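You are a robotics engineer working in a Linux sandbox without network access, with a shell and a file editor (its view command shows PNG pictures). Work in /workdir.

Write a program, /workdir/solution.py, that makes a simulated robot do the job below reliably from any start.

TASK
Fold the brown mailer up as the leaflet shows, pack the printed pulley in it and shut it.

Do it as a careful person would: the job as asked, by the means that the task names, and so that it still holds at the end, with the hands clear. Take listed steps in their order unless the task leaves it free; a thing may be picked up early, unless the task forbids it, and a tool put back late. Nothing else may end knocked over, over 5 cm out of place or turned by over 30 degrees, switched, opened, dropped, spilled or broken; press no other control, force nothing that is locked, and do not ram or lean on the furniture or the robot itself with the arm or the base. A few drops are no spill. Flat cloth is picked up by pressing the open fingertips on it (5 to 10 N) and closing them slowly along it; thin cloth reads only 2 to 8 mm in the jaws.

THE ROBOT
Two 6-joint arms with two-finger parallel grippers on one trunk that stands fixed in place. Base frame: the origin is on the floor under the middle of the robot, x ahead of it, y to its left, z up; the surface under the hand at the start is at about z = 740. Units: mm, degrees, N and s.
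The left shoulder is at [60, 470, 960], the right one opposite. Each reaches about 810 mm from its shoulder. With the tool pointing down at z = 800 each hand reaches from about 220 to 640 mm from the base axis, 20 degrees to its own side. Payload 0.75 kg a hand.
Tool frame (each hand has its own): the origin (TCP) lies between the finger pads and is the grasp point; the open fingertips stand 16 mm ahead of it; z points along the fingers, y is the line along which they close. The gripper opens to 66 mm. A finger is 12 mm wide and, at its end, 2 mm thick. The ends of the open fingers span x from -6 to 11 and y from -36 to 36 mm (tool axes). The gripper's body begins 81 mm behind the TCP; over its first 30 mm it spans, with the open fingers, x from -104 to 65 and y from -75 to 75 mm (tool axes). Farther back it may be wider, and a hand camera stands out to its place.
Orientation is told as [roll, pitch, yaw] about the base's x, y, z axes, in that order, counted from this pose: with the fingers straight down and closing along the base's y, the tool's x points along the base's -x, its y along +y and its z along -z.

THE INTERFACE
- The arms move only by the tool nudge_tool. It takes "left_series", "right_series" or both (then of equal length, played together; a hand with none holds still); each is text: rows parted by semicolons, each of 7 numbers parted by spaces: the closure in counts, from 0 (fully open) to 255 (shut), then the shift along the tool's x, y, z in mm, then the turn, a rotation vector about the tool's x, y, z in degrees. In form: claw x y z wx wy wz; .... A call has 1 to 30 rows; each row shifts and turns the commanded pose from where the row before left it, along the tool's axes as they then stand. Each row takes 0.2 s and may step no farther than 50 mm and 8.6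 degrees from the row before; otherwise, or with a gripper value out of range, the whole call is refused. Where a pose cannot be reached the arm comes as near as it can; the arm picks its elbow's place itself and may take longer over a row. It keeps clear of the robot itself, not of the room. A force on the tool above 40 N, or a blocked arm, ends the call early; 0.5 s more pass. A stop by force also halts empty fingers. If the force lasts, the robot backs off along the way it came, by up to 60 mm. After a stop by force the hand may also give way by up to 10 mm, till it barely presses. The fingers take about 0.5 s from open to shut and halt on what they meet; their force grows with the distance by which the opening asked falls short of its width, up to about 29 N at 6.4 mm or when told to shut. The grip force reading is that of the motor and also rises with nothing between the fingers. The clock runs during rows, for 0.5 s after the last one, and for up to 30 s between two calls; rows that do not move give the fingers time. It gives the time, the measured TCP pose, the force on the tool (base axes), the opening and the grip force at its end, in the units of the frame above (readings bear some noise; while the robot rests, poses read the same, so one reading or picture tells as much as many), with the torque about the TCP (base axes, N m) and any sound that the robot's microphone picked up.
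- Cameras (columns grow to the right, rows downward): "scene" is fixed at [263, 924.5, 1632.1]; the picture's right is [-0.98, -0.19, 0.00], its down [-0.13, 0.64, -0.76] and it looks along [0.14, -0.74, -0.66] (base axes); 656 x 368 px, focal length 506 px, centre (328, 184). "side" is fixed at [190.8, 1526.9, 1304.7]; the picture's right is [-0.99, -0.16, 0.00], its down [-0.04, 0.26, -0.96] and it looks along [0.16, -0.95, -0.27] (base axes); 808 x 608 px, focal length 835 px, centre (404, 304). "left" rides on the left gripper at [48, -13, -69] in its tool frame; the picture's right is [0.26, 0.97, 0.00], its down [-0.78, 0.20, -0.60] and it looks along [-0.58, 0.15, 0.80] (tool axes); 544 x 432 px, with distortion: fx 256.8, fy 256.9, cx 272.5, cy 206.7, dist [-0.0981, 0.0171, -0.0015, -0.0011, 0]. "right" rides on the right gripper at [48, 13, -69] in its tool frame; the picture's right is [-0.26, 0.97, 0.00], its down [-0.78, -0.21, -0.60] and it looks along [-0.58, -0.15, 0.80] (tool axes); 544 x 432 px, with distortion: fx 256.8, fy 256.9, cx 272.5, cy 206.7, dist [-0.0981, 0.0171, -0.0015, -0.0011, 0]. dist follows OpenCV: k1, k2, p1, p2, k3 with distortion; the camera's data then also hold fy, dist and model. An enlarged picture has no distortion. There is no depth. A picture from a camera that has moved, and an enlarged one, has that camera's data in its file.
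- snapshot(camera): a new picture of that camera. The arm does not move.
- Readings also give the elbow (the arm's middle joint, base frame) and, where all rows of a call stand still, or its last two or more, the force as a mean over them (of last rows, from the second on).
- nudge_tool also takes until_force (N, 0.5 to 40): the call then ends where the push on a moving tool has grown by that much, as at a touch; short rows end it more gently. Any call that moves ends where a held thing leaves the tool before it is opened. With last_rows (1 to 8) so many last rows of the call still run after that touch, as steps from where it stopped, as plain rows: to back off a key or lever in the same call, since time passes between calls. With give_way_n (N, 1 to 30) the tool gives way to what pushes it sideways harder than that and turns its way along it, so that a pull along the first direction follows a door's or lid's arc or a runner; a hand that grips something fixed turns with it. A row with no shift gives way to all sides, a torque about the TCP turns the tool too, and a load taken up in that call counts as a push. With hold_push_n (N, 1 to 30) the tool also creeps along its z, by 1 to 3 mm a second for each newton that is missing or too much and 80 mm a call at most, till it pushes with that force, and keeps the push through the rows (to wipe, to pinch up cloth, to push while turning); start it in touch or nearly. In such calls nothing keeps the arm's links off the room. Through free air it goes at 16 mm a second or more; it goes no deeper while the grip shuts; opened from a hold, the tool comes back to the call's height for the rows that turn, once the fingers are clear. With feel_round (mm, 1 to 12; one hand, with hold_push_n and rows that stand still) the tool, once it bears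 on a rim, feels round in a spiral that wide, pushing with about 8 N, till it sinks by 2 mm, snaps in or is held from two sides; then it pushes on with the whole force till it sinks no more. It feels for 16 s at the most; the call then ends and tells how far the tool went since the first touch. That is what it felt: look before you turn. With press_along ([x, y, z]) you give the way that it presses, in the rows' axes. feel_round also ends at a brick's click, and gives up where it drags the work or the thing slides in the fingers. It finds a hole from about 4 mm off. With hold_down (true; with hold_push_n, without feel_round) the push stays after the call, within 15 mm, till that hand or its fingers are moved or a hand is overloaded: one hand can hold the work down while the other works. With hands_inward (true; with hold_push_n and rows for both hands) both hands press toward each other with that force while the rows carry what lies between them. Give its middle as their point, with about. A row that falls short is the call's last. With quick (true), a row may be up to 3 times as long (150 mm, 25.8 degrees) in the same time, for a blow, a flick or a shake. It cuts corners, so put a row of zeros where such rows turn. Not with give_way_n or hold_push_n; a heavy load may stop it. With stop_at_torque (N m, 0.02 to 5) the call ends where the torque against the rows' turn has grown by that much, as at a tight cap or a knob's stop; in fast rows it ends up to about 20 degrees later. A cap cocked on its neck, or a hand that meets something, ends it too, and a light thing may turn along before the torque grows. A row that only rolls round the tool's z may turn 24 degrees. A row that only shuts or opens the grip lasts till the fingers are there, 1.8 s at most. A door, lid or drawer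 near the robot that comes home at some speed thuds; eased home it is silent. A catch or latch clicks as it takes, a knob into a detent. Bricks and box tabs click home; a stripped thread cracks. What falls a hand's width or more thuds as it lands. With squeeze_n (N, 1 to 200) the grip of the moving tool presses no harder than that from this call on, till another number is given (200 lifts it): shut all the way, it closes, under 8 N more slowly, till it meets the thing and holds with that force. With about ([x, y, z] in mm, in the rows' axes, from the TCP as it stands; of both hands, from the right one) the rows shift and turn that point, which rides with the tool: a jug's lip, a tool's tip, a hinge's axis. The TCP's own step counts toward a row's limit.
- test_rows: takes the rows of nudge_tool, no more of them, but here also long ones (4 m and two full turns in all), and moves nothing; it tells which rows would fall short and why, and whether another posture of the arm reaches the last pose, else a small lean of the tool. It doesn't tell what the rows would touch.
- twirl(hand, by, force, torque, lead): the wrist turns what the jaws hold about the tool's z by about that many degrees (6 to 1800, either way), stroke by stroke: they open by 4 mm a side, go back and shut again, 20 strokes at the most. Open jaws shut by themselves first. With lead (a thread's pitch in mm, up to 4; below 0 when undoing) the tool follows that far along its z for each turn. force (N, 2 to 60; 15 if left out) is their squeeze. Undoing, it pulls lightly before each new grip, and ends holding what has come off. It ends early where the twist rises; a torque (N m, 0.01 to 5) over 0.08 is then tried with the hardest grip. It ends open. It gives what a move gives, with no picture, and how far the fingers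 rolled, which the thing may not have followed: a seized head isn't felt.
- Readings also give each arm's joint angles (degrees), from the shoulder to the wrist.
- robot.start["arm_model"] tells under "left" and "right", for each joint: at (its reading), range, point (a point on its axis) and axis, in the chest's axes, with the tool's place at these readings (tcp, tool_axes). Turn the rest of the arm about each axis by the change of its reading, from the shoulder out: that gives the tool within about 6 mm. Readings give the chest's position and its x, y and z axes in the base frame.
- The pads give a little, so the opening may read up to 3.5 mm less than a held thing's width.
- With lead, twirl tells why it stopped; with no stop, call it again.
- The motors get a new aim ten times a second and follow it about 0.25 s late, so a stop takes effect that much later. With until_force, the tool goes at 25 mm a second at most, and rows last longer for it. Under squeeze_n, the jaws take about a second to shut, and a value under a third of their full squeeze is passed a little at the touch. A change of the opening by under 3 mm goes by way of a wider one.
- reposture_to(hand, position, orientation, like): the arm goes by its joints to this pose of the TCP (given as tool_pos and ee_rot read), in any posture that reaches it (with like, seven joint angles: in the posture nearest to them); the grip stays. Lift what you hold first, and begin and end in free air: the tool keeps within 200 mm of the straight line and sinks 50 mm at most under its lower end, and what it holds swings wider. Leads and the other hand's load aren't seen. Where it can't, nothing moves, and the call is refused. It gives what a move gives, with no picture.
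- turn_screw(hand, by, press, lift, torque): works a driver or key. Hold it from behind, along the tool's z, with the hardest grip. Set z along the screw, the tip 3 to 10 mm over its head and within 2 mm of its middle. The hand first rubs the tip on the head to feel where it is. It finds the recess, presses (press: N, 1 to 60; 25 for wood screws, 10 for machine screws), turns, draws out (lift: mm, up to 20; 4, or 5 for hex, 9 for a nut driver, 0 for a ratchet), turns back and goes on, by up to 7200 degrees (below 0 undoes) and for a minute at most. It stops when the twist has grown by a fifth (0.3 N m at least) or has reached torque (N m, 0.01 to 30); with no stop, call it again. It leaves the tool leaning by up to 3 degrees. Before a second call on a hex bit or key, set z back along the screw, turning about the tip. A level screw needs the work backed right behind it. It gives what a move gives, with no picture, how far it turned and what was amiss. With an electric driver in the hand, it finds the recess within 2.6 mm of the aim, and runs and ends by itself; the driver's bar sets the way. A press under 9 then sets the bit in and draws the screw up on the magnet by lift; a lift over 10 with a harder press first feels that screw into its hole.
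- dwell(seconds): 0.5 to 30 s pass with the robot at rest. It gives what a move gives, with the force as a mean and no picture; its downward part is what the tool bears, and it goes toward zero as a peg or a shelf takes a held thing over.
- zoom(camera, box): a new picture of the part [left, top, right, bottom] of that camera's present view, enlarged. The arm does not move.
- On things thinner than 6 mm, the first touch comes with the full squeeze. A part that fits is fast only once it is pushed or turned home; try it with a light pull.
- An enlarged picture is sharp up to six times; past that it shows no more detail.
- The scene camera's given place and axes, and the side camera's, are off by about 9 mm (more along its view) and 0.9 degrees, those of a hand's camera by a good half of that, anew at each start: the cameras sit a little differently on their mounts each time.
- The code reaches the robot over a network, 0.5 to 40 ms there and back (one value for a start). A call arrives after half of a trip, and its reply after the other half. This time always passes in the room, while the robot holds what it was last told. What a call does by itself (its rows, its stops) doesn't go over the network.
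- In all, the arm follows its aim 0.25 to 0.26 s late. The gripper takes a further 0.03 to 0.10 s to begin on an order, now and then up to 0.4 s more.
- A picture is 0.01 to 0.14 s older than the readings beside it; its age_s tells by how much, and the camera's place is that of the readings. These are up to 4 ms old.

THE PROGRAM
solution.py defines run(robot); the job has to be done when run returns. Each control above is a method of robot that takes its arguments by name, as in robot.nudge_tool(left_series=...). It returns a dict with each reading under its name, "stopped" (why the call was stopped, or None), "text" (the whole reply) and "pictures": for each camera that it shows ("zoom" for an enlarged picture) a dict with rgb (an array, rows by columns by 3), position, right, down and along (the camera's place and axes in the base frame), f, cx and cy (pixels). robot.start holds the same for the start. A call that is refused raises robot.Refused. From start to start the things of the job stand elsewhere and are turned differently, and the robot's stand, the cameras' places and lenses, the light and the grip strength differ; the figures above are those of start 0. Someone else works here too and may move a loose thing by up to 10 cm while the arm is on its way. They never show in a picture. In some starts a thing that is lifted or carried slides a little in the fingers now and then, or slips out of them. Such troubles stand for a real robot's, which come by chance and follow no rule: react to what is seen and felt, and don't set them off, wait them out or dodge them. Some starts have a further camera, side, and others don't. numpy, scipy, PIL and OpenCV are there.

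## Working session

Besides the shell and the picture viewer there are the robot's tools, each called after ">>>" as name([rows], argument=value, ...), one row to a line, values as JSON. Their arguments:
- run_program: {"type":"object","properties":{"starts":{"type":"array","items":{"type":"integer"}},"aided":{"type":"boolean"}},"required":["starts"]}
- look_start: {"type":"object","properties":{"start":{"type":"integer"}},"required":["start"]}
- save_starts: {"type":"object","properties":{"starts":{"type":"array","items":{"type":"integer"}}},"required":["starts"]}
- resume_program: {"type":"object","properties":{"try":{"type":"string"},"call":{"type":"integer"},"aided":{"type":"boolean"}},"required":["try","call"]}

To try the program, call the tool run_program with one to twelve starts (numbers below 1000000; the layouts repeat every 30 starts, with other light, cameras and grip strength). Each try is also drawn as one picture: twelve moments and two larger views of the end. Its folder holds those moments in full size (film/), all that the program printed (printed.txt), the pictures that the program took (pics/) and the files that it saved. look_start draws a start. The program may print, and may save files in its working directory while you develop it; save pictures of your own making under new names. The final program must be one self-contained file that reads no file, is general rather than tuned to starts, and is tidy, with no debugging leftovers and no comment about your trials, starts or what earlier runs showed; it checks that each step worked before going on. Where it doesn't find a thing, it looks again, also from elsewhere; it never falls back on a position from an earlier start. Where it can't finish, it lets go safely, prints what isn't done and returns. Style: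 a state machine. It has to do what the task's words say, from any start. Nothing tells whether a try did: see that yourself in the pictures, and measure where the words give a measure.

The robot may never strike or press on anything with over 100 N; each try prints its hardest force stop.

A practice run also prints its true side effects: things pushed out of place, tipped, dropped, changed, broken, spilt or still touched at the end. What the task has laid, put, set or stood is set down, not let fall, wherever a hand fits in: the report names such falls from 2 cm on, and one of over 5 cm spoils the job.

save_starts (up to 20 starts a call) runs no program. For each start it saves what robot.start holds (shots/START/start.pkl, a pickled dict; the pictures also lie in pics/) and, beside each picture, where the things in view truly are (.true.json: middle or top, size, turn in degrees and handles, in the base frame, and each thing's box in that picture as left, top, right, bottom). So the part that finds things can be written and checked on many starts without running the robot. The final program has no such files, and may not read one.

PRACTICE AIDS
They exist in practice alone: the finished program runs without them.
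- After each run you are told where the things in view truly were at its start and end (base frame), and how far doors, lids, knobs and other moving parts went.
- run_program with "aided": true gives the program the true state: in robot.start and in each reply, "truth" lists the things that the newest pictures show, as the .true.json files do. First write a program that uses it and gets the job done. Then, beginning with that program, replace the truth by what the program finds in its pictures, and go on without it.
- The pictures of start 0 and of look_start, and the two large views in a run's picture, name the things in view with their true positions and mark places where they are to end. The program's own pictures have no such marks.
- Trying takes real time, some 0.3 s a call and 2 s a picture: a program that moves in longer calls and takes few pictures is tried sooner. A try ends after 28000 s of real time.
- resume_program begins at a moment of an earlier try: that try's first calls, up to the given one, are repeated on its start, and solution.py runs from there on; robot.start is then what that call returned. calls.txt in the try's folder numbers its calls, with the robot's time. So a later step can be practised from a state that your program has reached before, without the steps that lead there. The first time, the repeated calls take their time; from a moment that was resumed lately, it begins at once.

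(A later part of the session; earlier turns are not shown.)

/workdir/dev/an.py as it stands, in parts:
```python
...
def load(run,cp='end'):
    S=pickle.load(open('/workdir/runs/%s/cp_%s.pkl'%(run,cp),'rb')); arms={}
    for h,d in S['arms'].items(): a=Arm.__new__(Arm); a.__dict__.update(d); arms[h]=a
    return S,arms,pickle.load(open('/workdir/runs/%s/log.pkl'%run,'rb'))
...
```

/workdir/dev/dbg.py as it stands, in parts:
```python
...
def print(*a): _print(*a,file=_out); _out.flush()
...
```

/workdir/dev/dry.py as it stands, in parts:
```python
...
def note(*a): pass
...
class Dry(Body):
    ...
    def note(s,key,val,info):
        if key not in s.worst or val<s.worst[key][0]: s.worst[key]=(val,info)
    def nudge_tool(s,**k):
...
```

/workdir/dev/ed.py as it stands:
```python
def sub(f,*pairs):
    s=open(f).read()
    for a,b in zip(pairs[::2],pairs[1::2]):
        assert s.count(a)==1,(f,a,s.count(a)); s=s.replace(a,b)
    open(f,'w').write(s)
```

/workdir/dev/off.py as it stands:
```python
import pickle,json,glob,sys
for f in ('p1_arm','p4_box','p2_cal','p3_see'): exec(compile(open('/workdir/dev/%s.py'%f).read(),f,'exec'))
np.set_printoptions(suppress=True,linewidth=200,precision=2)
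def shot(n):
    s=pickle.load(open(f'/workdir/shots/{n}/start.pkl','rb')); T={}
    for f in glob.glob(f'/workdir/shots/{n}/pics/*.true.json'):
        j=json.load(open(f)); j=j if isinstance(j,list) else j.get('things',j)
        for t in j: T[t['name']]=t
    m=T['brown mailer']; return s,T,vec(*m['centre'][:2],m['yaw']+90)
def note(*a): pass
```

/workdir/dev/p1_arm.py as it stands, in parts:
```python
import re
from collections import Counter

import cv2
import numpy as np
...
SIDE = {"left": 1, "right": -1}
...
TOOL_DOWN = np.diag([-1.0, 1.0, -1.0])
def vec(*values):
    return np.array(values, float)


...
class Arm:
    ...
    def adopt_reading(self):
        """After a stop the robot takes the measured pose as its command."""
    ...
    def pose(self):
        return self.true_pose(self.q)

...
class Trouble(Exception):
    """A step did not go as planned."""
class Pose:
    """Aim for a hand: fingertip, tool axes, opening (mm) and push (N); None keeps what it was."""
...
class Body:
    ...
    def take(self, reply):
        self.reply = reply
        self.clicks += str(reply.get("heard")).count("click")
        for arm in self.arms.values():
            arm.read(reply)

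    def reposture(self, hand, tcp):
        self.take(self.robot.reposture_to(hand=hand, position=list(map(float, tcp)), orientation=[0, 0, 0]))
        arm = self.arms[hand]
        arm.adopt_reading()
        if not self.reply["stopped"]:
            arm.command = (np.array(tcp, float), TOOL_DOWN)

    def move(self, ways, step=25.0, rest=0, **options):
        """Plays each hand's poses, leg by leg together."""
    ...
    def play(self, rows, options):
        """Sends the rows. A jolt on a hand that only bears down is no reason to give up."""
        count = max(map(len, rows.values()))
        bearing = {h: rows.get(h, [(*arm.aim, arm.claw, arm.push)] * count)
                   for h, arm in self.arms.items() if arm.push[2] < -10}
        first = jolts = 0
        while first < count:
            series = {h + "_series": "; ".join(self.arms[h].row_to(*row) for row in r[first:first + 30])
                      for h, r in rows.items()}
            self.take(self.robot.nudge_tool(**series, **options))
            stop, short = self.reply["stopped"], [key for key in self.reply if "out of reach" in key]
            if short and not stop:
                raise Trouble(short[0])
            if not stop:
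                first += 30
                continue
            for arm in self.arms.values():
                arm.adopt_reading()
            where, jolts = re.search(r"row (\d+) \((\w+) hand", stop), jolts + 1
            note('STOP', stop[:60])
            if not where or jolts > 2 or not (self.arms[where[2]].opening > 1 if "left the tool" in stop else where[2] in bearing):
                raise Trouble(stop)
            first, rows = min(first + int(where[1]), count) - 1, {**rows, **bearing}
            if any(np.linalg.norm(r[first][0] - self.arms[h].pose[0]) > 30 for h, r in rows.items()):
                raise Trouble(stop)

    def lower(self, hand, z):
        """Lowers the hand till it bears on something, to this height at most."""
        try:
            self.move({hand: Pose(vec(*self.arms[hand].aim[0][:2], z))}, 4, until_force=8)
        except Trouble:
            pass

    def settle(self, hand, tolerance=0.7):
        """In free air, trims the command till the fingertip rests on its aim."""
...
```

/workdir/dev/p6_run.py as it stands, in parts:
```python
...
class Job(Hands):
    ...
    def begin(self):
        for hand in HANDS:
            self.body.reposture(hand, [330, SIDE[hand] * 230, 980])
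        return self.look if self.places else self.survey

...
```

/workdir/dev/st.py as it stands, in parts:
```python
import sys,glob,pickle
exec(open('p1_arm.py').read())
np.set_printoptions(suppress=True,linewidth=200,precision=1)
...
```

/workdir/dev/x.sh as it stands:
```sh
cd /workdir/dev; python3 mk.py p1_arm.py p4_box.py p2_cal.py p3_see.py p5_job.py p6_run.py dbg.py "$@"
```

```bash
cd /workdir; cut -c1-700 runs/056_start47/printed.txt
```

```text
{'clock': 868.4, 'left_tool_pos': [380.6, -48.3, 867.0], 'left_ee_rot': [20.2, 24.7, 94.7], 'right_tool_pos': [366.9, -112.0, 804.2], 'right_ee_rot': [46.9, 0.3, -7.3], 'left_opening': 48.0, 'right_wrist_force': [0.1, 0.8, 16.8], 'stopped': None}
{'clock': 870.2, 'left_tool_pos': [372.7, -45.5, 857.9], 'left_ee_rot': [18.4, 22.4, 92.3], 'right_tool_pos': [366.6, -111.8, 804.6], 'right_ee_rot': [46.9, 0.4, -7.2], 'left_opening': 48.2, 'right_wrist_force': [-1.3, -0.5, 1.1], 'stopped': 'stopped in row 2 (left hand): the held thing left the tool; the commanded pose is now the measured one'}
0]
chest position: [0.0, -0.0, 960.0]
chest axes: [[1.0, 0.0, 0.0001], [0.0, 1.0, 0.0], [-0.0001, 0.0, 1.0]]
stopped in row 2 (left hand): the held thing left the tool; the commanded pose is now the measured one
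every row is in reach
left hand would fall short: row 1 (row 1: joint 6 at its end (1 is at the shoulder); short by 1.0 mm and 57.0 degrees; another posture of the arm reaches the last pose)
left hand would fall short: row 1 (row 1: joint 2 at its end (1 is at the shoulder); short by 870.0 mm and 0.0 degrees; no clear posture reaches the last pose from here)
{'clock': 871.1, 'left_tool_pos': [376.0, -47.6, 863.5], 'left_ee_rot': [19.0, 21.7, 92.5], 'right_tool_pos': [366.6, -111.7, 804.7], 'right_ee_rot': [47.0, 0.4, -7.2], 'left_opening': 44.9, 'right_wrist_force': [-0.9, -1.2, -0.1], 'stopped': None}

{'clock': 872.4, 'left_tool_pos': [377.0, -48.0, 861.3], 'left_ee_rot': [19.0, 21.5, 92.7], 'right_tool_pos': [366.1, -112.4, 805.0], 'right_ee_rot': [45.9, 1.7, -7.4], 'left_opening': 47.2, 'right_wrist_force': [0.1, -0.3, -0.4], 'stopped': None}
```

```bash
cd /workdir; cat > solution.py <<'E'
def run(robot):
    def show(r): print({k:r.get(k) for k in ('clock','left_tool_pos','left_opening','right_wrist_force','stopped')})
    r=robot.nudge_tool(left_series='72 -2.975 3.100 5.721 0.292 -1.418 0.614; 71 -2.683 3.319 5.770 0.258 -1.381 0.606', right_series='255 -1.843 -0.935 -0.754 0.063 -0.245 0.162; 255 -1.844 -0.936 -0.752 0.063 -0.245 0.163')
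    show(r)
E
cd dev; python3 - <<'E'
import pickle
for s in (32,43,49):
    log=pickle.load(open('/workdir/runs/055_start%d/log.pkl'%s,'rb'))
    for i,(n,name,k,r) in enumerate(log):
        if r.get('stopped'):
            h='left' if 'left hand' in r['stopped'] else 'right'; p=log[i-1][3]
            print(s,n,r['stopped'][:20],[x.split()[0] for x in log[i-1][2][h+'_series'].split(';')][-1],[x.split()[0] for x in k[h+'_series'].split(';')],p[h+'_opening'],p[h+'_finger_force'],r[h+'_opening'],r[h+'_finger_force'])
E
```

```text
32 247 stopped in row 4 (le 201 ['201', '201', '201', '201'] 15.0 6.4 14.1 1.5
32 294 stopped in row 6 (ri 100 ['201', '201', '201', '201', '201', '201'] 40.5 1.1 15.3 3.1
32 429 stopped in row 2 (le 73 ['73', '73'] 48.3 4.6 47.1 0.0
43 248 stopped in row 6 (le 100 ['201', '201', '201', '201', '201', '201'] 40.2 0.3 17.2 0.0
43 293 stopped in row 6 (ri 100 ['201', '201', '201', '201', '201', '201'] 40.2 1.0 16.8 0.2
43 424 stopped in row 1 (le 73 ['73', '73'] 47.6 1.5 47.2 0.7
49 241 stopped in row 6 (le 100 ['201', '201', '201', '201', '201', '201'] 39.7 0.2 14.1 0.1
49 282 stopped in row 6 (ri 100 ['201', '201', '201', '201', '201', '201'] 40.5 0.7 14.1 0.1
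49 406 stopped in row 1 (le 73 ['73', '73'] 48.3 2.6 46.9 0.5
```

>>> resume_program(try="055_start47", call=419)

```text
start 47: the program ran to its end; ended at 869 s after 1 calls; force stops 0; side effects: po box lid is still touched; po box flap is still touched; po box right roll is still touched; picture: runs/057_start47/film.png
truly, at the start (base frame, mm): brown mailer middle [356.0, -59.0, 741.0], turned -103.0 degrees; printed pulley middle [495.0, 294.0, 756.0], turned 131.0 degrees; brown mailer inside top [360.0, -60.0, 743.0], turned -103.0 degrees; brown mailer front wall middle [278.0, -41.0, 741.0], turned to 0.0 degrees (shut 90.0, open 0.0); brown mailer right front ear middle [254.0, -147.0, 741.0], turned to -0.0 degrees (shut 90.0, open 0.0); brown mailer right outer wall middle [330.0, -171.0, 741.0], turned to -0.0 degrees (shut 90.0, open 0.0); brown mailer right wall top middle [323.0, -201.0, 741.0], turned to 0.0 degrees (shut 90.0, open 0.0); brown mailer left front ear middle [304.0, 64.0, 741.0], turned to -0.0 degrees (shut 90.0, open 0.0); brown mailer back wall middle [434.0, -78.0, 741.0], turned to -0.0 degrees (shut 90.0, open 0.0); brown mailer left outer wall middle [382.0, 53.0, 741.0], turned to -0.0 degrees (shut 90.0, open 0.0); brown mailer right inner wall middle [316.0, -229.0, 741.0], turned to 0.0 degrees (shut 90.0, open 0.0); brown mailer left inner wall middle [396.0, 110.0, 741.0], turned to 0.0 degrees (shut 90.0, open 0.0); brown mailer right back ear middle [408.0, -183.0, 741.0], turned to 0.0 degrees (shut 90.0, open 0.0); brown mailer left wall top middle [389.0, 82.0, 741.0], turned to 0.0 degrees (shut 90.0, open 0.0); brown mailer left back ear middle [458.0, 28.0, 741.0], turned to 0.0 degrees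 (shut 90.0, open 0.0); brown mailer lid middle [511.0, -96.0, 741.0], turned to -0.0 degrees (shut 90.0, open 0.0)
truly, at the end (base frame, mm): brown mailer middle [372.0, -19.0, 741.0], turned -96.0 degrees; printed pulley middle [377.0, -19.0, 755.0], turned 40.0 degrees; brown mailer inside top [376.0, -20.0, 743.0], turned -96.0 degrees; brown mailer right wall top middle [362.0, -103.0, 795.0], turned to 88.9 degrees (shut 90.0, open 0.0); brown mailer right lid wing middle [372.0, -96.0, 831.0], turned to 92.5 degrees (shut 90.0, open 0.0); brown mailer tuck flap middle [358.0, -18.0, 865.0], turned to 115.8 degrees (shut 90.0, open 0.0); brown mailer lid middle [397.0, -22.0, 840.0], turned to 29.2 degrees (shut 90.0, open 0.0); brown mailer right outer wall middle [362.0, -107.0, 768.0], turned to 90.4 degrees (shut 90.0, open 0.0); brown mailer right back ear middle [392.0, -107.0, 766.0], turned to 89.8 degrees (shut 90.0, open 0.0); brown mailer left lid wing middle [389.0, 55.0, 831.0], turned to 94.0 degrees (shut 90.0, open 0.0); brown mailer back wall middle [425.0, -25.0, 768.0], turned to 91.5 degrees (shut 90.0, open 0.0); brown mailer front wall middle [318.0, -13.0, 768.0], turned to 90.3 degrees (shut 90.0, open 0.0); brown mailer left wall top middle [381.0, 66.0, 795.0], turned to 89.0 degrees (shut 90.0, open 0.0); brown mailer left inner wall middle [381.0, 62.0, 769.0], turned to 90.2 degrees (shut 90.0, open 0.0); brown mailer left front ear middle [351.0, 69.0, 767.0], turned to 89.5 degrees (shut 90.0, open 0.0); order tray middle [493.0, 295.0, 745.0], turned 130.0 degrees
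truly, parts that move: brown mailer front wall turns from 90 (shut) to 0 (open) degrees: 0 at the start, 0 to 90.3 on the way, 90.3 at the end; brown mailer right front ear turns from 90 (shut) to 0 (open) degrees: -0 at the start, -0 to -0 on the way, -0 at the end; brown mailer right outer wall turns from 90 (shut) to 0 (open) degrees: -0 at the start, -0 to 90.4 on the way, 90.4 at the end; brown mailer right wall top turns from 90 (shut) to 0 (open) degrees: 0 at the start, 0 to 88.9 on the way, 88.9 at the end; brown mailer left front ear turns from 90 (shut) to 0 (open) degrees: -0 at the start, -0 to 89.5 on the way, 89.5 at the end; brown mailer back wall turns from 90 (shut) to 0 (open) degrees: -0 at the start, -0 to 91.5 on the way, 91.5 at the end; brown mailer left outer wall turns from 90 (shut) to 0 (open) degrees: -0 at the start, -0 to -0 on the way, -0 at the end; brown mailer right inner wall turns from 90 (shut) to 0 (open) degrees: 0 at the start, 0 to 0 on the way, 0 at the end
{'clock': 869.3, 'left_tool_pos': [373.4, -46.2, 860.3], 'left_opening': 48.5, 'right_wrist_force': [-2.1, 0.9, 17.8], 'stopped': None}
```

```bash
cd /workdir; cut -c1-700 runs/057_start47/printed.txt
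```

```text
{'clock': 869.3, 'left_tool_pos': [373.4, -46.2, 860.3], 'left_opening': 48.5, 'right_wrist_force': [-2.1, 0.9, 17.8], 'stopped': None}
```

```bash
cd /workdir; for s in 37 41; do echo == $s; grep -v "^   f\[" runs/055_start$s/out.txt | sed -n '/STEP roll the left/,/STEP roll the right/p' | grep -E "low|dragged|heard:|home|LOOK|STOP|half" | cut -c1-150; done; cd dev; python3 - <<'E'
import pickle,glob,numpy as np
for run in sorted(glob.glob('/workdir/runs/04[5-9]_*')+glob.glob('/workdir/runs/05[05]_*')):
    try: log=pickle.load(open(run+'/log.pkl','rb'))
    except: continue
    last={}; o=[]
    for n,name,k,r in log:
        for t in r.get('truth',[]):
            if t['name'] in('printed pulley','order tray') or (t['name']=='brown mailer' and n<34):
                c=np.array(t['centre'][:2])
                if t['name'] in last and np.linalg.norm(c-last[t['name']])>4 and not (t['name']=='printed pulley' and np.linalg.norm(c-[370,-20])<50): o.append((n,t['name'],(c-last[t['name']]).tolist()))
                last[t['name']]=c
    print(run[-11:],o[:3],end='; ')
E
```

```text
== 37
   low #253 L [-3 74 8] lag [0.7 -1.1 -1.1] lfe=85
   half #254 [-1.2 85 6] o 14.4 Fz 1 [0.0, 2.7, 1.3] [374.0, -171.0, 742.0]
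   dragged #258 [-2.5 85 10] o 4.0 Fz 3 [0.1, 2.7, 1.3] [374.0, -170.0, 742.0]
   half #259 [-0.3 82 11] o 14.0 Fz 1 [0.1, 2.7, 1.3] [374.0, -170.0, 742.0]
   dragged #263 [-2.3 87 10] o 3.6 Fz 3 [0.1, 2.7, 1.3] [374.0, -170.0, 742.0]
   half #264 [-0.9 85 9] o 13.7 Fz 2 [0.1, 2.7, 1.3] [374.0, -170.0, 742.0]
   dragged #268 [-1.9 86 11] o 4.0 Fz 4 [0.1, 2.7, 1.3] [374.0, -170.0, 742.0]
   half #269 [-0.8 85 8] o 13.7 Fz 2 [0.1, 2.7, 1.3] [375.0, -170.0, 742.0]
   dragged #273 [-2.1 86 10] o 4.0 Fz 3 [0.4, 2.7, 1.3] [375.0, -170.0, 742.0]
   half #274 [0.2 84 10] o 13.7 Fz 1 [0.4, 2.7, 1.3] [375.0, -170.0, 742.0]
   dragged #278 [-1.6 85 10] o 4.0 Fz 4 [0.3, 2.7, 1.4] [375.0, -170.0, 742.0]
   home #290 [-14 97 35] o 0.0 Fz 9 [0.8, 2.8, 1.4] [366.0, -168.0, 743.0]
LOOK #295 0.98 (366 -170 2) lo=2 lt=-1 li=2 | err [-1.0 0.6 0.9] 
LOOK #298 0.97 (366 -170 2) lo=1 lt=-1 li=2 | err [-0.5 0.5 0.9] 
   low #320 L [-7 73 8] lag [4 0.3 -0.6] B=86 lo=88 lt=97 li=49
   half #321 [-3 82 7] o 16.9 Fz 1 [89.0, 76.5, 93.7] [370.0, -168.0, 741.0]
STOP stopped in row 4 (left hand): the held thing left the tool; 
   dragged #326 [-2.1 82 13] o 9.4 Fz 10 [89.9, 71.9, 108.2] [369.0, -172.0, 741.0]
   half #327 [-1.5 81 6] o 14.0 Fz 2 [89.8, 69.7, 108.5] [369.0, -172.0, 741.0]
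  # 331 heard: click, click
   dragged #331 [-5 84 3] o 9.7 Fz 3 [89.6, 80.3, 100.1] [367.0, -171.0, 742.0]
   home #343 [-13 84 56] o 0.0 Fz 17 [89.5, 84.4, 96.1] [365.0, -172.0, 743.0]
LOOK #348 0.97 (365 -173 1) lo=90 lt=99 li=88 | err [-0.3 -0.4 0.4] 
== 41
   low #255 L [-14 72 6] lag [-0.7 0.6 1.2] 
   half #256 [-13 82 4] o 14.0 Fz -2 [0.1, 2.4, 4.3] [383.0, -20.0, 742.0]
   dragged #260 [-12 85 4] o 2.3 Fz 6 [0.1, 2.4, 4.3] [382.0, -18.0, 742.0]
   half #261 [-10 84 6] o 14.4 Fz 2 [0.1, 2.4, 4.3] [382.0, -19.0, 742.0]
   dragged #265 [-13 86 4] o 2.3 Fz 6 [0.1, 2.4, 4.4] [382.0, -18.0, 742.0]
   half #266 [-11 83 5] o 13.7 Fz 1 [0.1, 2.4, 4.4] [382.0, -18.0, 742.0]
   dragged #270 [-13 86 4] o 2.3 Fz 6 [0.1, 2.4, 4.4] [382.0, -18.0, 742.0]
   half #271 [-11 83 5] o 13.7 Fz 1 [0.1, 2.5, 4.4] [382.0, -18.0, 742.0]
   dragged #275 [-13 86 4] o 2.3 Fz 6 [0.1, 2.5, 4.4] [382.0, -18.0, 742.0]
   half #276 [-10 83 6] o 14.4 Fz 2 [0.1, 2.5, 4.4] [382.0, -18.0, 742.0]
   dragged #280 [-12 87 4] o 2.7 Fz 6 [0.3, 2.5, 4.4] [382.0, -18.0, 742.0]
   home #292 [-17 93 43] o 0.0 Fz 5 [0.1, 2.5, 4.4] [376.0, -16.0, 742.0]
LOOK #297 0.99 (377 -17 -6) lo=2 lt=4 li=0 | err [-0.6 -0.0 0.2] 
LOOK #300 0.98 (377 -17 -6) lo=2 lt=0 li=4 | err [-0.1 0.0 0.2] 
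   low #325 L [-14 72 7] lag [-1.0 1.3 -0.3] li=47
STOP stopped in row 6 (left hand): the held thing left the tool; 
   half #327 [-15 84 4] o 14.0 Fz -2 [89.6, 69.9, 106.9] [377.0, -16.0, 741.0]
   dragged #331 [-19 85 11] o 8.2 Fz 14 [90.0, 72.7, 107.5] [374.0, -16.0, 741.0]
   half #332 [-17 83 5] o 14.4 Fz 2 [89.7, 74.1, 104.8] [374.0, -17.0, 741.0]
   dragged #336 [-19 85 11] o 8.6 Fz 14 [90.0, 79.8, 100.7] [373.0, -17.0, 741.0]
   half #337 [-17 83 4] o 14.4 Fz 2 [89.5, 79.5, 99.6] [373.0, -17.0, 741.0]
  # 341 heard: click, click
   dragged #341 [-18 84 11] o 8.6 Fz 14 [90.3, 79.9, 100.6] [372.0, -17.0, 741.0]
   home #350 [-12 83 56] o 0.0 Fz 17 [89.5, 88.7, 91.8] [372.0, -17.0, 742.0]
LOOK #355 0.98 (373 -17 -6) lo=90 lt=99 li=88 | err [-0.6 -0.5 -0.6] 
/045_start0 [(32, 'brown mailer', [-16.0, 2.0])]; /045_start1 [(32, 'brown mailer', [-18.0, -29.0])]; 045_start14 [(32, 'brown mailer', [93.0, -4.0])]; 045_start16 [(32, 'brown mailer', [11.0, -73.0])]; /046_start0 []; /046_start1 [(32, 'brown mailer', [-1.0, -5.0]), (33, 'brown mailer', [-5.0, -8.0])]; 046_start14 [(32, 'brown mailer', [17.0, 1.0]), (33, 'brown mailer', [22.0, -2.0])]; 046_start16 [(32, 'brown mailer', [3.0, -13.0]), (33, 'brown mailer', [1.0, -15.0])]; /047_start1 []; 048_start11 [(32, 'brown mailer', [16.0, -5.0]), (33, 'brown mailer', [19.0, -10.0]), (370, 'printed pulley', [-142.0, -175.0])]; 048_start16 [(32, 'brown mailer', [2.0, -13.0]), (33, 'brown mailer', [2.0, -17.0]), (389, 'printed pulley', [17.0, -204.0])]; /048_start2 [(32, 'brown mailer', [1.0, -8.0]), (33, 'brown mailer', [0.0, -11.0]), (354, 'printed pulley', [-164.0, -154.0])]; /048_start7 [(32, 'brown mailer', [11.0, 5.0]), (33, 'brown mailer', [16.0, 0.0]), (35, 'printed pulley', [4.0, 7.0])]; 049_start15 [(32, 'brown mailer',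 [20.0, -13.0]), (33, 'brown mailer', [24.0, -11.0]), (369, 'printed pulley', [-139.0, -162.0])]; /049_start3 [(32, 'brown mailer', [-1.0, 10.0]), (33, 'brown mailer', [-4.0, 14.0]), (351, 'printed pulley', [-309.0, -92.0])]; /049_start4 [(32, 'brown mailer', [-1.0, -8.0]), (33, 'brown mailer', [1.0, -10.0]), (422, 'printed pulley', [-69.0, -160.0])]; /049_start5 []; /049_start6 [(32, 'brown mailer', [3.0, -12.0]), (33, 'brown mailer', [0.0, -17.0]), (382, 'printed pulley', [-158.0, -154.0])]; /049_start9 [(32, 'brown mailer', [3.0, -3.0]), (33, 'brown mailer', [8.0, -5.0])]; 050_start30 [(406, 'printed pulley', [-167.0, -103.0])]; 050_start31 [(33, 'brown mailer', [-5.0, -8.0]), (405, 'printed pulley', [-184.0, -124.0])]; 050_start35 [(32, 'brown mailer', [14.0, -12.0]), (33, 'brown mailer', [16.0, -13.0]), (374, 'printed pulley', [-146.0, -118.0])]; 050_start39 [(32, 'brown mailer', [4.0, -4.0]), (33, 'brown mailer', [6.0, -3.0]), (352, 'printed pulley', [-155.0, -171.0])]; 050_start40 [(32, 'brown mailer', [8.0, -14.0]), (33, 'brown mailer', [9.0, -13.0])]; 050_start42 [(32, 'brown mailer', [5.0, -16.0]), (33, 'brown mailer', [2.0, -17.0]), (193, 'printed pulley', [-7.0, 3.0])]; 050_start44 [(32, 'brown mailer', [20.0, -1.0]), (33, 'brown mailer', [25.0, -1.0]), (356, 'printed pulley', [-75.0, -135.0])]; 050_start48 [(32, 'brown mailer', [10.0, -3.0]), (33, 'brown mailer', [13.0, -4.0]), (391, 'printed pulley', [71.0, -136.0])]; /050_start7 [(32, 'brown mailer', [10.0, -2.0]), (33, 'brown mailer', [14.0, -11.0]), (38, 'order tray', [1.0, 4.0])]; /050_start8 [(32, 'brown mailer', [1.0, 11.0]), (33, 'brown mailer', [3.0, 9.0]), (378, 'printed pulley', [3.0, 34.0])]; 055_start32 [(32, 'brown mailer', [1.0, -7.0]), (33, 'brown mailer', [-1.0, -12.0]), (373, 'printed pulley',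 [-143.0, -111.0])]; 055_start37 [(32, 'brown mailer', [10.0, -2.0]), (33, 'brown mailer', [14.0, -7.0]), (463, 'printed pulley', [16.0, 160.0])]; 055_start38 [(32, 'brown mailer', [1.0, 9.0]), (33, 'brown mailer', [8.0, 8.0]), (440, 'printed pulley', [4.0, 15.0])]; 055_start41 [(32, 'brown mailer', [11.0, -3.0]), (33, 'brown mailer', [18.0, -7.0]), (463, 'printed pulley', [-134.0, -146.0])]; 055_start43 [(370, 'printed pulley', [-90.0, -134.0])]; 055_start46 [(32, 'brown mailer', [5.0, -14.0]), (33, 'brown mailer', [0.0, -19.0]), (386, 'printed pulley', [3.0, -158.0])]; 055_start47 [(32, 'brown mailer', [2.0, 5.0]), (33, 'brown mailer', [3.0, 6.0]), (377, 'printed pulley', [-129.0, -121.0])]; 055_start49 [(32, 'brown mailer', [1.0, 5.0]), (33, 'brown mailer', [0.0, 9.0]), (351, 'printed pulley', [-3.0, 3.0])]; 055_start67 [(32, 'brown mailer', [14.0, 1.0]), (33, 'brown mailer', [12.0, -6.0]), (35, 'printed pulley', [2.0, 4.0])]; 055_start70 [(32, 'brown mailer', [10.0, -14.0]), (33, 'brown mailer', [10.0, -15.0]), (177, 'printed pulley', [0.0, -8.0])]; 
```

```bash
cd /workdir; grep -h -A1 "tilted" runs/055_start{37,41,43,49}/out.txt | cut -c1-150; cd dev; cat lg.py; python3 lg.py 055_start41 240 246;  python3 lg.py 055_start41 308 316
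```

```text
   tilted #238 L [-10 222 11] lag [-2.3 -0.4 -1.1] R [-54 -47 50] lag [0.0 0.3 -0.1] box 368,-174,-3 t8 F=82 B=86
   down #240 L [-3 198 7] lag [-9 -8 1.2] R [-51 -53 34] lag [-3.0 6 -2.1] box 371,-180,-4 t0 F=92 lo=2 lt=3 li=3
--
   tilted #305 L [-9 225 10] lag [-3 -3 -0.2] R [-54 -47 50] lag [-0.3 0.2 0.3] box 366,-165,1 t8 F=84 ro=3 rt=1
   down #307 L [-9 192 8] lag [-2.9 -2.1 -0.0] R [-52 -48 32] lag [-1.9 0.9 0.3] box 368,-170,1 t0 F=89 lo=8 lt=10 li=7 ro=1
--
   tilted #358 L [-54 48 47] lag [0.5 -1.2 2.8] R [-10 -223 12] lag [-1.6 1.2 -2.0] box 367,-172,1 t5 
   down #360 L [-54 49 32] lag [-0.1 -1.8 -0.3] R [-14 -191 9] lag [1.7 1.4 -1.3] box 368,-168,1 t0 ro=9 rt=5 ri=5
--
   tilted #240 L [-10 221 11] lag [-2.0 0.7 -1.2] R [-53 -48 48] lag [-0.7 1.0 1.8] box 378,-18,-7 t7 F=83 B=86
   down #242 L [-5 197 8] lag [-7 -7 0.1] R [-51 -51 35] lag [-3 4 -2.7] box 381,-24,-8 t0 F=90 lo=2 lt=3 li=3
--
   tilted #310 L [-11 220 11] lag [-1.5 1.8 -1.4] R [-53 -48 49] lag [-1.1 0.8 1.4] box 377,-11,-6 t9 F=84 ro=4
   down #312 L [-10 188 8] lag [-1.7 1.6 -0.0] R [-54 -48 30] lag [-0.2 1.4 1.5] box 377,-16,-6 t0 F=90 lo=8 lt=10 li=12 ro=1
--
   tilted #365 L [-53 48 48] lag [-0.9 -1.5 1.8] R [-13 -221 10] lag [1.0 -0.6 0.0] box 372,-18,-5 t6 
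   down #367 L [-55 49 31] lag [1.1 -2.2 1.1] R [-13 -191 7] lag [0.5 0.6 0.9] box 372,-14,-4 t0 ro=10 rt=7 ri=6
--
   tilted #232 L [-10 223 12] lag [-1.6 -0.9 -2.2] R [-54 -49 47] lag [0.2 2.5 2.6] box 375,-16,-7 t8 F=85 B=86 ro=3
   down #234 L [-10 192 10] lag [-2.4 -1.9 -1.6] R [-54 -49 32] lag [-0.3 1.9 0.5] box 375,-19,-7 t0 F=90 lo=10 lt=5 li=5 ro=1
--
   tilted #277 L [-54 47 49] lag [0.3 -0.1 1.0] R [-10 -223 10] lag [-2.4 1.4 0.4] box 374,-18,-6 t6 
   down #279 L [-54 49 32] lag [0.2 -1.5 -0.1] R [-11 -190 6] lag [-0.8 0.1 1.5] box 376,-13,-6 t0 ro=10 rt=6 ri=5
--
   tilted #225 L [-9 223 11] lag [-2.8 -0.7 -1.1] R [-54 -49 47] lag [-0.3 2.2 2.6] box 377,-12,-6 t7 F=85 B=86 ro=3
   down #227 L [-10 191 9] lag [-1.5 -0.9 -0.5] R [-54 -48 33] lag [-0.1 0.6 -0.6] box 377,-15,-6 t0 F=90 lo=11 lt=6 li=6 ro=1
--
   tilted #266 L [-54 47 46] lag [0.1 -0.5 4] R [-12 -222 9] lag [-0.2 -0.0 0.6] box 376,-14,-5 t5 
   down #268 L [-55 48 31] lag [0.7 -0.6 1.1] R [-12 -191 7] lag [-0.2 0.5 0.6] box 377,-11,-5 t0 ro=11 rt=6 ri=5
# usage: lg.py RUN first last hand : per-call fingertip (box frame) and truth
import sys,pickle,types
exec(open('/workdir/dev/off.py').read())
src=open('/workdir/dev/dbg.py').read()
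exec(src[src.index('AB='):src.index('_out=')]); exec(src[src.index('def angles_of'):src.index('class Spy')])
np.set_printoptions(precision=1)
d='/workdir/runs/'+sys.argv[1]; log=pickle.load(open(d+'/log.pkl','rb')); S=pickle.load(open(d+'/cp_end.pkl','rb'))
arms={}
for h,x in S['arms'].items(): a=Arm.__new__(Arm); a.__dict__.update(x); arms[h]=a
box=Mailer(S['place']); last={}
for n,name,k,r in log:
    if not int(sys.argv[2])<=n<=int(sys.argv[3]): continue
    T={t['name']:t for t in r.get('truth',[])}; A=angles_of(T); m=T.get('brown mailer'); o=''
    if 'left_tool_pos' in r:
        for h in (sys.argv[4:] or HANDS):
            a=arms[h]; a.read(r); o+=' %s %s o%.0f'%(h[0].upper(),box.axes.T@(a.pose[0]-box.at(0,0,0)),a.opening)
    print(n,name[:5],o,(m['centre'][:2],m['yaw']+90,m['tilt']) if m else '',' '.join('%s=%.0f'%(AB[k],v) for k,v in A.items() if abs(v-last.get(k,0))>1 and not last.update({k:v})))
240 nudge  L [ 26.5 222.4  11.2] o0 R [-39.5 -42.2  48.2] o2 ([378.0, -18.0], -7.0, 7) F=83 B=86 lid=5 rfe=86 rbe=81
241 nudge  L [ 29.2 199.    7.6] o0 R [-37.2 -46.3  46.4] o2 ([381.0, -23.0], -8.0, 6) lfe=87 lbe=83
242 nudge  L [ 29.9 198.1   7.9] o0 R [-37.  -45.7  34.7] o2 ([381.0, -24.0], -8.0, 0) F=90 lo=2 lt=3 li=3
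243 nudge  L [ 29.7 196.8  15.3] o0 R [-36.9 -46.4  33.9] o2 ([381.0, -23.0], -8.0, 0) lt=7 li=6
244 nudge  L [  4.7 163.8  35.4] o0 R [-35.  -43.   34.7] o2 ([382.0, -21.0], -8.0, 0) lo=0 lt=2 li=4 lw=1
245 nudge  L [ 20.7 166.5  54.5] o0 R [-35.  -42.2  34.3] o2 ([383.0, -20.0], -8.0, 0) 
246 nudge  L [ 18.  142.6  72.8] o0 R [-35.3 -42.4  34.2] o2 ([383.0, -20.0], -8.0, 0) 
308 nudge  L [-68.  215.1 232.7] o66 R [-42.2 -44.3  30.3] o2 ([376.0, -16.0], -6.0, 0) F=89 B=84 lid=4 lfe=82 rfe=86 lbe=83 rbe=81
309 nudge  L [ 16.3 222.3  11.8] o0 R [-42.  -44.   31.1] o2 ([375.0, -16.0], -6.0, 0) lt=2 li=4
310 nudge  L [ 17.1 222.2  11.4] o0 R [-39.5 -43.2  48.6] o2 ([377.0, -11.0], -6.0, 9) F=84 ro=4 rt=1
311 nudge  L [ 16.  191.8   8.8] o0 R [-39.3 -43.6  48.9] o2 ([378.0, -12.0], -6.0, 9) lt=4 li=6
312 nudge  L [ 15.7 190.4   8. ] o0 R [-40.4 -43.8  30.5] o2 ([377.0, -16.0], -6.0, 0) F=90 lo=8 lt=10 li=12 ro=1
313 nudge  L [ 14.8 190.   14.5] o0 R [-40.9 -44.2  30.2] o2 ([377.0, -16.0], -6.0, 0) lo=10
314 nudge  L [ 16.8 185.2  35.3] o0 R [-40.2 -44.   30.1] o2 ([377.0, -16.0], -6.0, 1) F=91 lo=13 lt=15 li=17 lw=1
315 nudge  L [ 16.3 166.7  57.8] o0 R [-40.2 -44.2  30. ] o2 ([377.0, -16.0], -6.0, 0) lo=16 lt=31 li=24
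316 nudge  L [  6.5 142.3  70.2] o0 R [-40.5 -44.2  29.9] o2 ([377.0, -16.0], -6.0, 0) lfe=86 lo=37 lt=32 li=19
```

```bash
cd /workdir; for d in runs/055_* runs/050_*; do grep -B1 "shut #" $d/out.txt | grep "f\[" | tail -1 | sed 's/.*\(L \[.*\] lag \[[^]]*\]\).*/\1/'; done | paste - - -; cd dev; python3 - <<'E'
from ed import sub
sub('p1_arm.py','''    def reposture(self, hand, tcp):
        self.take(self.robot.reposture_to(hand=hand, position=list(map(float, tcp)), orientation=[0, 0, 0]))
        arm = self.arms[hand]
        arm.adopt_reading()
        if not self.reply["stopped"]:
            arm.command = (np.array(tcp, float), TOOL_DOWN)
''','''    def reposture(self, hand, tcp, rot, **options):
        angles = Rotation.from_matrix(rot @ TOOL_DOWN).as_euler("xyz", degrees=True)
        self.take(self.robot.reposture_to(hand=hand, position=tcp.tolist(), orientation=angles.tolist(), **options))
        arm = self.arms[hand]
        arm.adopt_reading()
        if not self.reply["stopped"]:
            arm.command = (tcp, rot)

    def anchor(self):
        """A stop leaves the commanded poses only roughly known, so they are set anew where the hands are."""
        for hand, arm in self.arms.items():
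            arm.adopt_reading()
            with suppress(self.robot.Refused):
                self.reposture(hand, *arm.command, like=self.reply[hand + "_joint angles"]); note('anchored', hand, self.reply["stopped"])
''','''            for arm in self.arms.values():
                arm.adopt_reading()
            where''','''            self.anchor()
            where''',
'''            first, rows = min(first + int(where[1]), count) - 1, {**rows, **bearing}
            if any(np.linalg.norm(r[first][0] - self.arms[h].pose[0]) > 30 for h, r in rows.items()):
                raise Trouble(stop)
''','''            first, rows = min(first + int(where[1]), count) - 1, {**rows, **bearing}
            if any(np.linalg.norm(r[first][0] - self.arms[h].pose[0]) > 30 for h, r in rows.items()):
                raise Trouble(stop)
            rows = {h: [(*r[first][:3], r[first][3] * f) for f in (0.25, 0.5, 0.75)] + r[first:] for h, r in rows.items()}
            first, count, bearing = 0, count - first + 3, {h: rows[h] for h in bearing}
''','''        try:
            self.move({hand: Pose(vec(*self.arms[hand].aim[0][:2], z))}, 4, until_force=8)
        except Trouble:
            pass
''','''        with suppress(Trouble):
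            self.move({hand: Pose(vec(*self.arms[hand].aim[0][:2], z))}, 4, until_force=8)
''','from collections import Counter\n','from collections import Counter\nfrom contextlib import suppress\n')
sub('p6_run.py','self.body.reposture(hand, [330, SIDE[hand] * 230, 980])','self.body.reposture(hand, vec(330, SIDE[hand] * 230, 980), TOOL_DOWN)')
E
sed -n '/def play/,/def lower/p' p1_arm.py; cat t.py dry.py | head -120
```

```text
L [-49 -37 48] lag [4 -1.0 4]	L [-48 -40 52] lag [2.8 1.8 -0.0]	L [-47 -39 51] lag [1.4 0.7 0.1]
L [-48 -40 51] lag [2.8 1.6 0.9]	L [-48 -39 51] lag [1.9 1.0 0.3]	L [-45 -41 61] lag [-0.5 2.7 -9]
L [-47 -39 51] lag [1.2 1.0 0.3]	L [-44 -36 52] lag [-1.4 -1.8 -0.9]	L [-45 -38 52] lag [-0.9 0.5 0.0]
L [-48 -39 53] lag [2.0 0.7 -1.0]	L [-48 -40 53] lag [2.3 2.0 -1.2]	L [-48 -39 50] lag [2.6 0.6 1.4]
L [-48 -39 52] lag [1.9 1.0 -0.6]	L [-47 -39 51] lag [1.2 0.9 0.2]	L [-43 -38 52] lag [-2.4 -0.0 -0.8]
L [-46 -39 52] lag [0.6 0.7 -0.5]	L [-47 -38 51] lag [1.0 0.3 0.2]	
    def play(self, rows, options):
        """Sends the rows. A jolt on a hand that only bears down is no reason to give up."""
        count = max(map(len, rows.values()))
        bearing = {h: rows.get(h, [(*arm.aim, arm.claw, arm.push)] * count)
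                   for h, arm in self.arms.items() if arm.push[2] < -10}
        first = jolts = 0
        while first < count:
            series = {h + "_series": "; ".join(self.arms[h].row_to(*row) for row in r[first:first + 30])
                      for h, r in rows.items()}
            self.take(self.robot.nudge_tool(**series, **options))
            stop, short = self.reply["stopped"], [key for key in self.reply if "out of reach" in key]
            if short and not stop:
                raise Trouble(short[0])
            if not stop:
                first += 30
                continue
            self.anchor()
            where, jolts = re.search(r"row (\d+) \((\w+) hand", stop), jolts + 1
            note('STOP', stop[:60])
            if not where or jolts > 2 or not (self.arms[where[2]].opening > 1 if "left the tool" in stop else where[2] in bearing):
                raise Trouble(stop)
            first, rows = min(first + int(where[1]), count) - 1, {**rows, **bearing}
            if any(np.linalg.norm(r[first][0] - self.arms[h].pose[0]) > 30 for h, r in rows.items()):
                raise Trouble(stop)
            rows = {h: [(*r[first][:3], r[first][3] * f) for f in (0.25, 0.5, 0.75)] + r[first:] for h, r in rows.items()}
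            first, count, bearing = 0, count - first + 3, {h: rows[h] for h in bearing}

    def lower(self, hand, z):
from dry import *
import dry
WORLDS={7:dict(leaflet=(561,-530,-123),pulley=(533,20)),8:dict(leaflet=(700,-400,-120),pulley=(593,118))}
if len(sys.argv)>2: WORLD.update(WORLDS.get(int(sys.argv[2]),{}))
only=sys.argv[3] if len(sys.argv)>3 else ''
real=Dry.nudge_tool
def skip(s,**k):
    for h,Q in s.queue.items():
        if Q: a=s.arms[h]; a.q,_,a.claw=Q[-1]; a.opening=max(2.2,66*(1-a.claw/255))
    s.queue={h:[] for h in HANDS}; s.clicks=2; return {'stopped':None}
for place in eval(sys.argv[1]):
    b,J=new(place); print('#####',place)
    while (st:=J.steps_left()):
        name,_,f,*args=st[0]; on=re.search(only,name); Dry.nudge_tool=real if on else skip
        if 'pulley' in name:
            p=vec(*WORLD['pulley'],744)
            if on: J.travel({'left':J.before_pulley('left',p,120)},0); J.travel({'left':J.before_pulley('left',p,50)},0); J.pack('left',p)
            J.done.add('packed')
        else: f(*args)
        b.worst={k:v for k,v in b.worst.items() if on and not('>' in k and v[1][0] in('tip','finger') and not v[1][1].startswith('tr@'))}
        b.report(name); J.travel(J.look_poses()); b.report(' look')
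import pickle,sys,inspect
from scipy.spatial import cKDTree
for f in ('p1_arm','p4_box','p2_cal','p3_see','p5_job','p6_run'): exec(compile(open('/workdir/dev/%s.py'%f).read(),f,'exec'))
np.set_printoptions(suppress=True,linewidth=200,precision=0)
START=pickle.load(open('/workdir/shots/1/start.pkl','rb'))
LOW=[]; WORLD=dict(leaflet=(722,0,-90),pulley=(520,290))
def rep(*a): pass
def cp(*a): pass
def pic(*a,**k): pass
def fine(*a): pass
def note(*a): pass
def boxpts(x,y,s,d=10):
    g=[np.linspace(a,b,max(2,int((b-a)/d)+1)) for a,b in (x,y,s)]; P=np.stack(np.meshgrid(*g,indexing='ij'),-1); m=np.ones(P.shape[:3],bool); m[1:-1,1:-1,1:-1]=False
    P=P[m]; P[:,2]=15.5-P[:,2]; return P
PARTS={'rail':boxpts((-30,20),(-75,75),(97,125)),'cam':boxpts((20,65),(-22,22),(82,105)),'body':boxpts((-28,28),(-32,32),(97,225)),'mount':boxpts((-104,-20),(-25,25),(105,170))}
def fingers(o):
    P=[]
    for s in list(range(0,30,3))+list(range(30,98,8)):
        f=min(s/70,1)
        for x in np.linspace(-1-25*f,9+14*f,3 if s<20 else 5):
            for y in (7*f,2+29*f):
                for k in(-1,1): P.append((x,k*(o/2+y),15.5-s))
    return np.array(P)
def handpts(a):
    tip,R=a.pose; o=66*(1-a.claw/255); F=fingers(o); d={'tip':F[F[:,2]>5],'finger':F[F[:,2]<=5],**PARTS}
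    d={k:(P-TIP)@R.T+tip for k,P in d.items()}
    pts=a.chain(a.q)[2]; ax=unit(pts[4]-pts[2]); e1=unit(cross(ax,UP)); e2=cross(ax,e1)
    d['arm']=np.array([pts[4]-ax*t+28*(e1*cosd(w)+e2*sind(w)) for t in range(-20,200,20) for w in range(0,360,45)])
    return np.vstack(list(d.values())),np.concatenate([[k]*len(P) for k,P in d.items()])
def panel_dist(box,name,P):
    R,t=box.frame(name); L=(P-t)@R; poly=np.array(PANELS[name][3],float); A=poly; B=np.roll(poly,-1,0); D=B-A
    w=L[:,None,:2]-A; f=np.clip((w*D).sum(2)/(D*D).sum(1),0,1); d=np.linalg.norm(w-f[...,None]*D,axis=2).min(1)
    ins=(((A[:,1]>L[:,1:2])!=(B[:,1]>L[:,1:2]))&(w[...,0]<w[...,1]*D[:,0]/np.where(D[:,1]==0,1,D[:,1]))).sum(1)%2==1
    return np.hypot(np.where(ins,0,d),np.maximum(abs(L[:,2]-MID)-MID,0))
class Dry(Body):
    def __init__(s):
        s.start=START; super().__init__(s); s.queue={h:[] for h in HANDS}; s.worst={}; s.rows=0; s.calls=0; s.job=None; s.skip=()
        for h,a in s.arms.items():
            def wrap(a=a,f=a.row_to):
                def g(tip,rot,claw,push):
                    r=f(tip,rot,claw,push); s.queue[a.name].append((a.aim_q.copy(),tip,claw)); return r
                return g
            a.row_to=wrap()
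            def wrap2(a=a,f=a.within_reach):
                def g(tip,rot):
                    r=f(tip,rot)
                    if tip[2]<950: s.note('lean'+a.name[0],-np.linalg.norm(turn_of(r@rot.T)),([f.lineno for f in inspect.stack(0) if f.filename=='p5_job' and f.function not in('go','press','follow','travel')][:1] if r is not rot else 0,))
                    return r
                return g
            a.within_reach=wrap2()
    def take(s,r): s.reply=r
    def dwell(s,**k): return {'stopped':None}
    def snapshot(s,**k): pass
    def note(s,key,val,info):
        if key not in s.worst or val<s.worst[key][0]: s.worst[key]=(val,info)
    def nudge_tool(s,**k):
        fr=[f for f in inspect.stack(0) if f.filename in('p5_job','p6_run') and f.function not in('go','press','follow')]; where='%s:%d'%(fr[0].function,fr[0].lineno) if fr else '-'
        if fr and fr[0].function=='travel' and len(fr)>1: where='tr@%s:%d'%(fr[1].function,fr[1].lineno)
        s.calls+=1
        for i in range(max(map(len,s.queue.values()))):
            s.rows+=1
            for h,Q in s.queue.items():
                if i<len(Q):
                    a=s.arms[h]; q,tip,a.claw=Q[i]; s.note('speed',-abs(q-a.q).max(),(h[0],where)); a.q=q; a.opening=max(47 if 'pack' in where else 2.2,66*(1-a.claw/255))
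                    s.note('miss',-np.linalg.norm(a.pose[0]-tip),(h[0],where)); s.note('q5',abs(q[4]),(h[0],where))
                    m=np.minimum(q-a.limits[:,0],a.limits[:,1]-q); s.note('limit',m.min(),(h[0],int(m.argmin())+1,where))
            H={h:handpts(a) for h,a in s.arms.items()}
            d,j=cKDTree(H['left'][0]).query(H['right'][0]); i0=d.argmin(); s.note('hands',d[i0],(H['left'][1][j[i0]],H['right'][1][i0],where))
            for h,(P,N) in H.items():
                pass
                far=(N!='tip')&(N!='finger'); z=np.where(far,P[:,2]-740,99); s.note('table',z.min(),(h[0],N[z.argmin()],where))
                d=np.hypot(np.maximum(P[:,0]-180,0),np.maximum(abs(P[:,2]-803)-30,0)); s.note('stand',d.min(),(h[0],N[d.argmin()],where))
                Q=(P-vec(*WORLD['leaflet'][:2],740))@turn([0,0,WORLD['leaflet'][2]+90]); d=np.maximum(np.maximum(abs(Q[:,1])-210,(-96.5+Q[:,2]*.5-Q[:,0])*.9),Q[:,2]-265); s.note('leaflet',d.min(),(h[0],N[d.argmin()],where))
                if 'pack' not in where and 'packed' not in s.job.done:
                    Q=P-vec(*WORLD['pulley'],740); r=np.hypot(Q[:,0],Q[:,1]); d=np.minimum(np.maximum(r-24,Q[:,2]-28),np.maximum(r-75,Q[:,2]-10)); s.note('pulley',d.min(),(h[0],N[d.argmin()],where))
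                for n in PANELS:
                    if n in s.skip or abs(s.job.box.frame(n)[0][2,2])>.999 and s.job.box.frame(n)[1][2]<741: continue
                    d=panel_dist(s.job.box,n,P); s.note(h[0].upper()+'>'+n,d.min(),(N[d.argmin()],where))
        s.queue={h:[] for h in HANDS}; s.clicks=2
        return {'stopped':None}
    def report(s,title):
        lim=dict(leanl=-9,leanr=-9,speed=-30,miss=-2.5,q5=10,limit=-1,hands=19,table=9,stand=12,leaflet=10,pulley=5)
        o='; '.join('%s %.0f %s'%(k,v,' '.join(map(str,i))) for k,(v,i) in s.worst.items() if v<lim.get(k,3.5))
        if o: print(title,'|',o)
        s.worst={}
def new(place,**ang):
    b=Dry(); J=Job.__new__(Job); Hands.__init__(J,b); J.box=Mailer(place).folded({k.replace('_',' '):v for k,v in ang.items()}); b.job=J; J.places=[vec(*place),vec(*place) if abs(place[1])<50 else vec(364,50*np.sign(place[1]),5*np.sign(place[1]))]; J.done={'learnt'}; J.tries=Counter()
    J.travel(J.look_poses()); b.worst={}; b.rows=0
    return b,J
```

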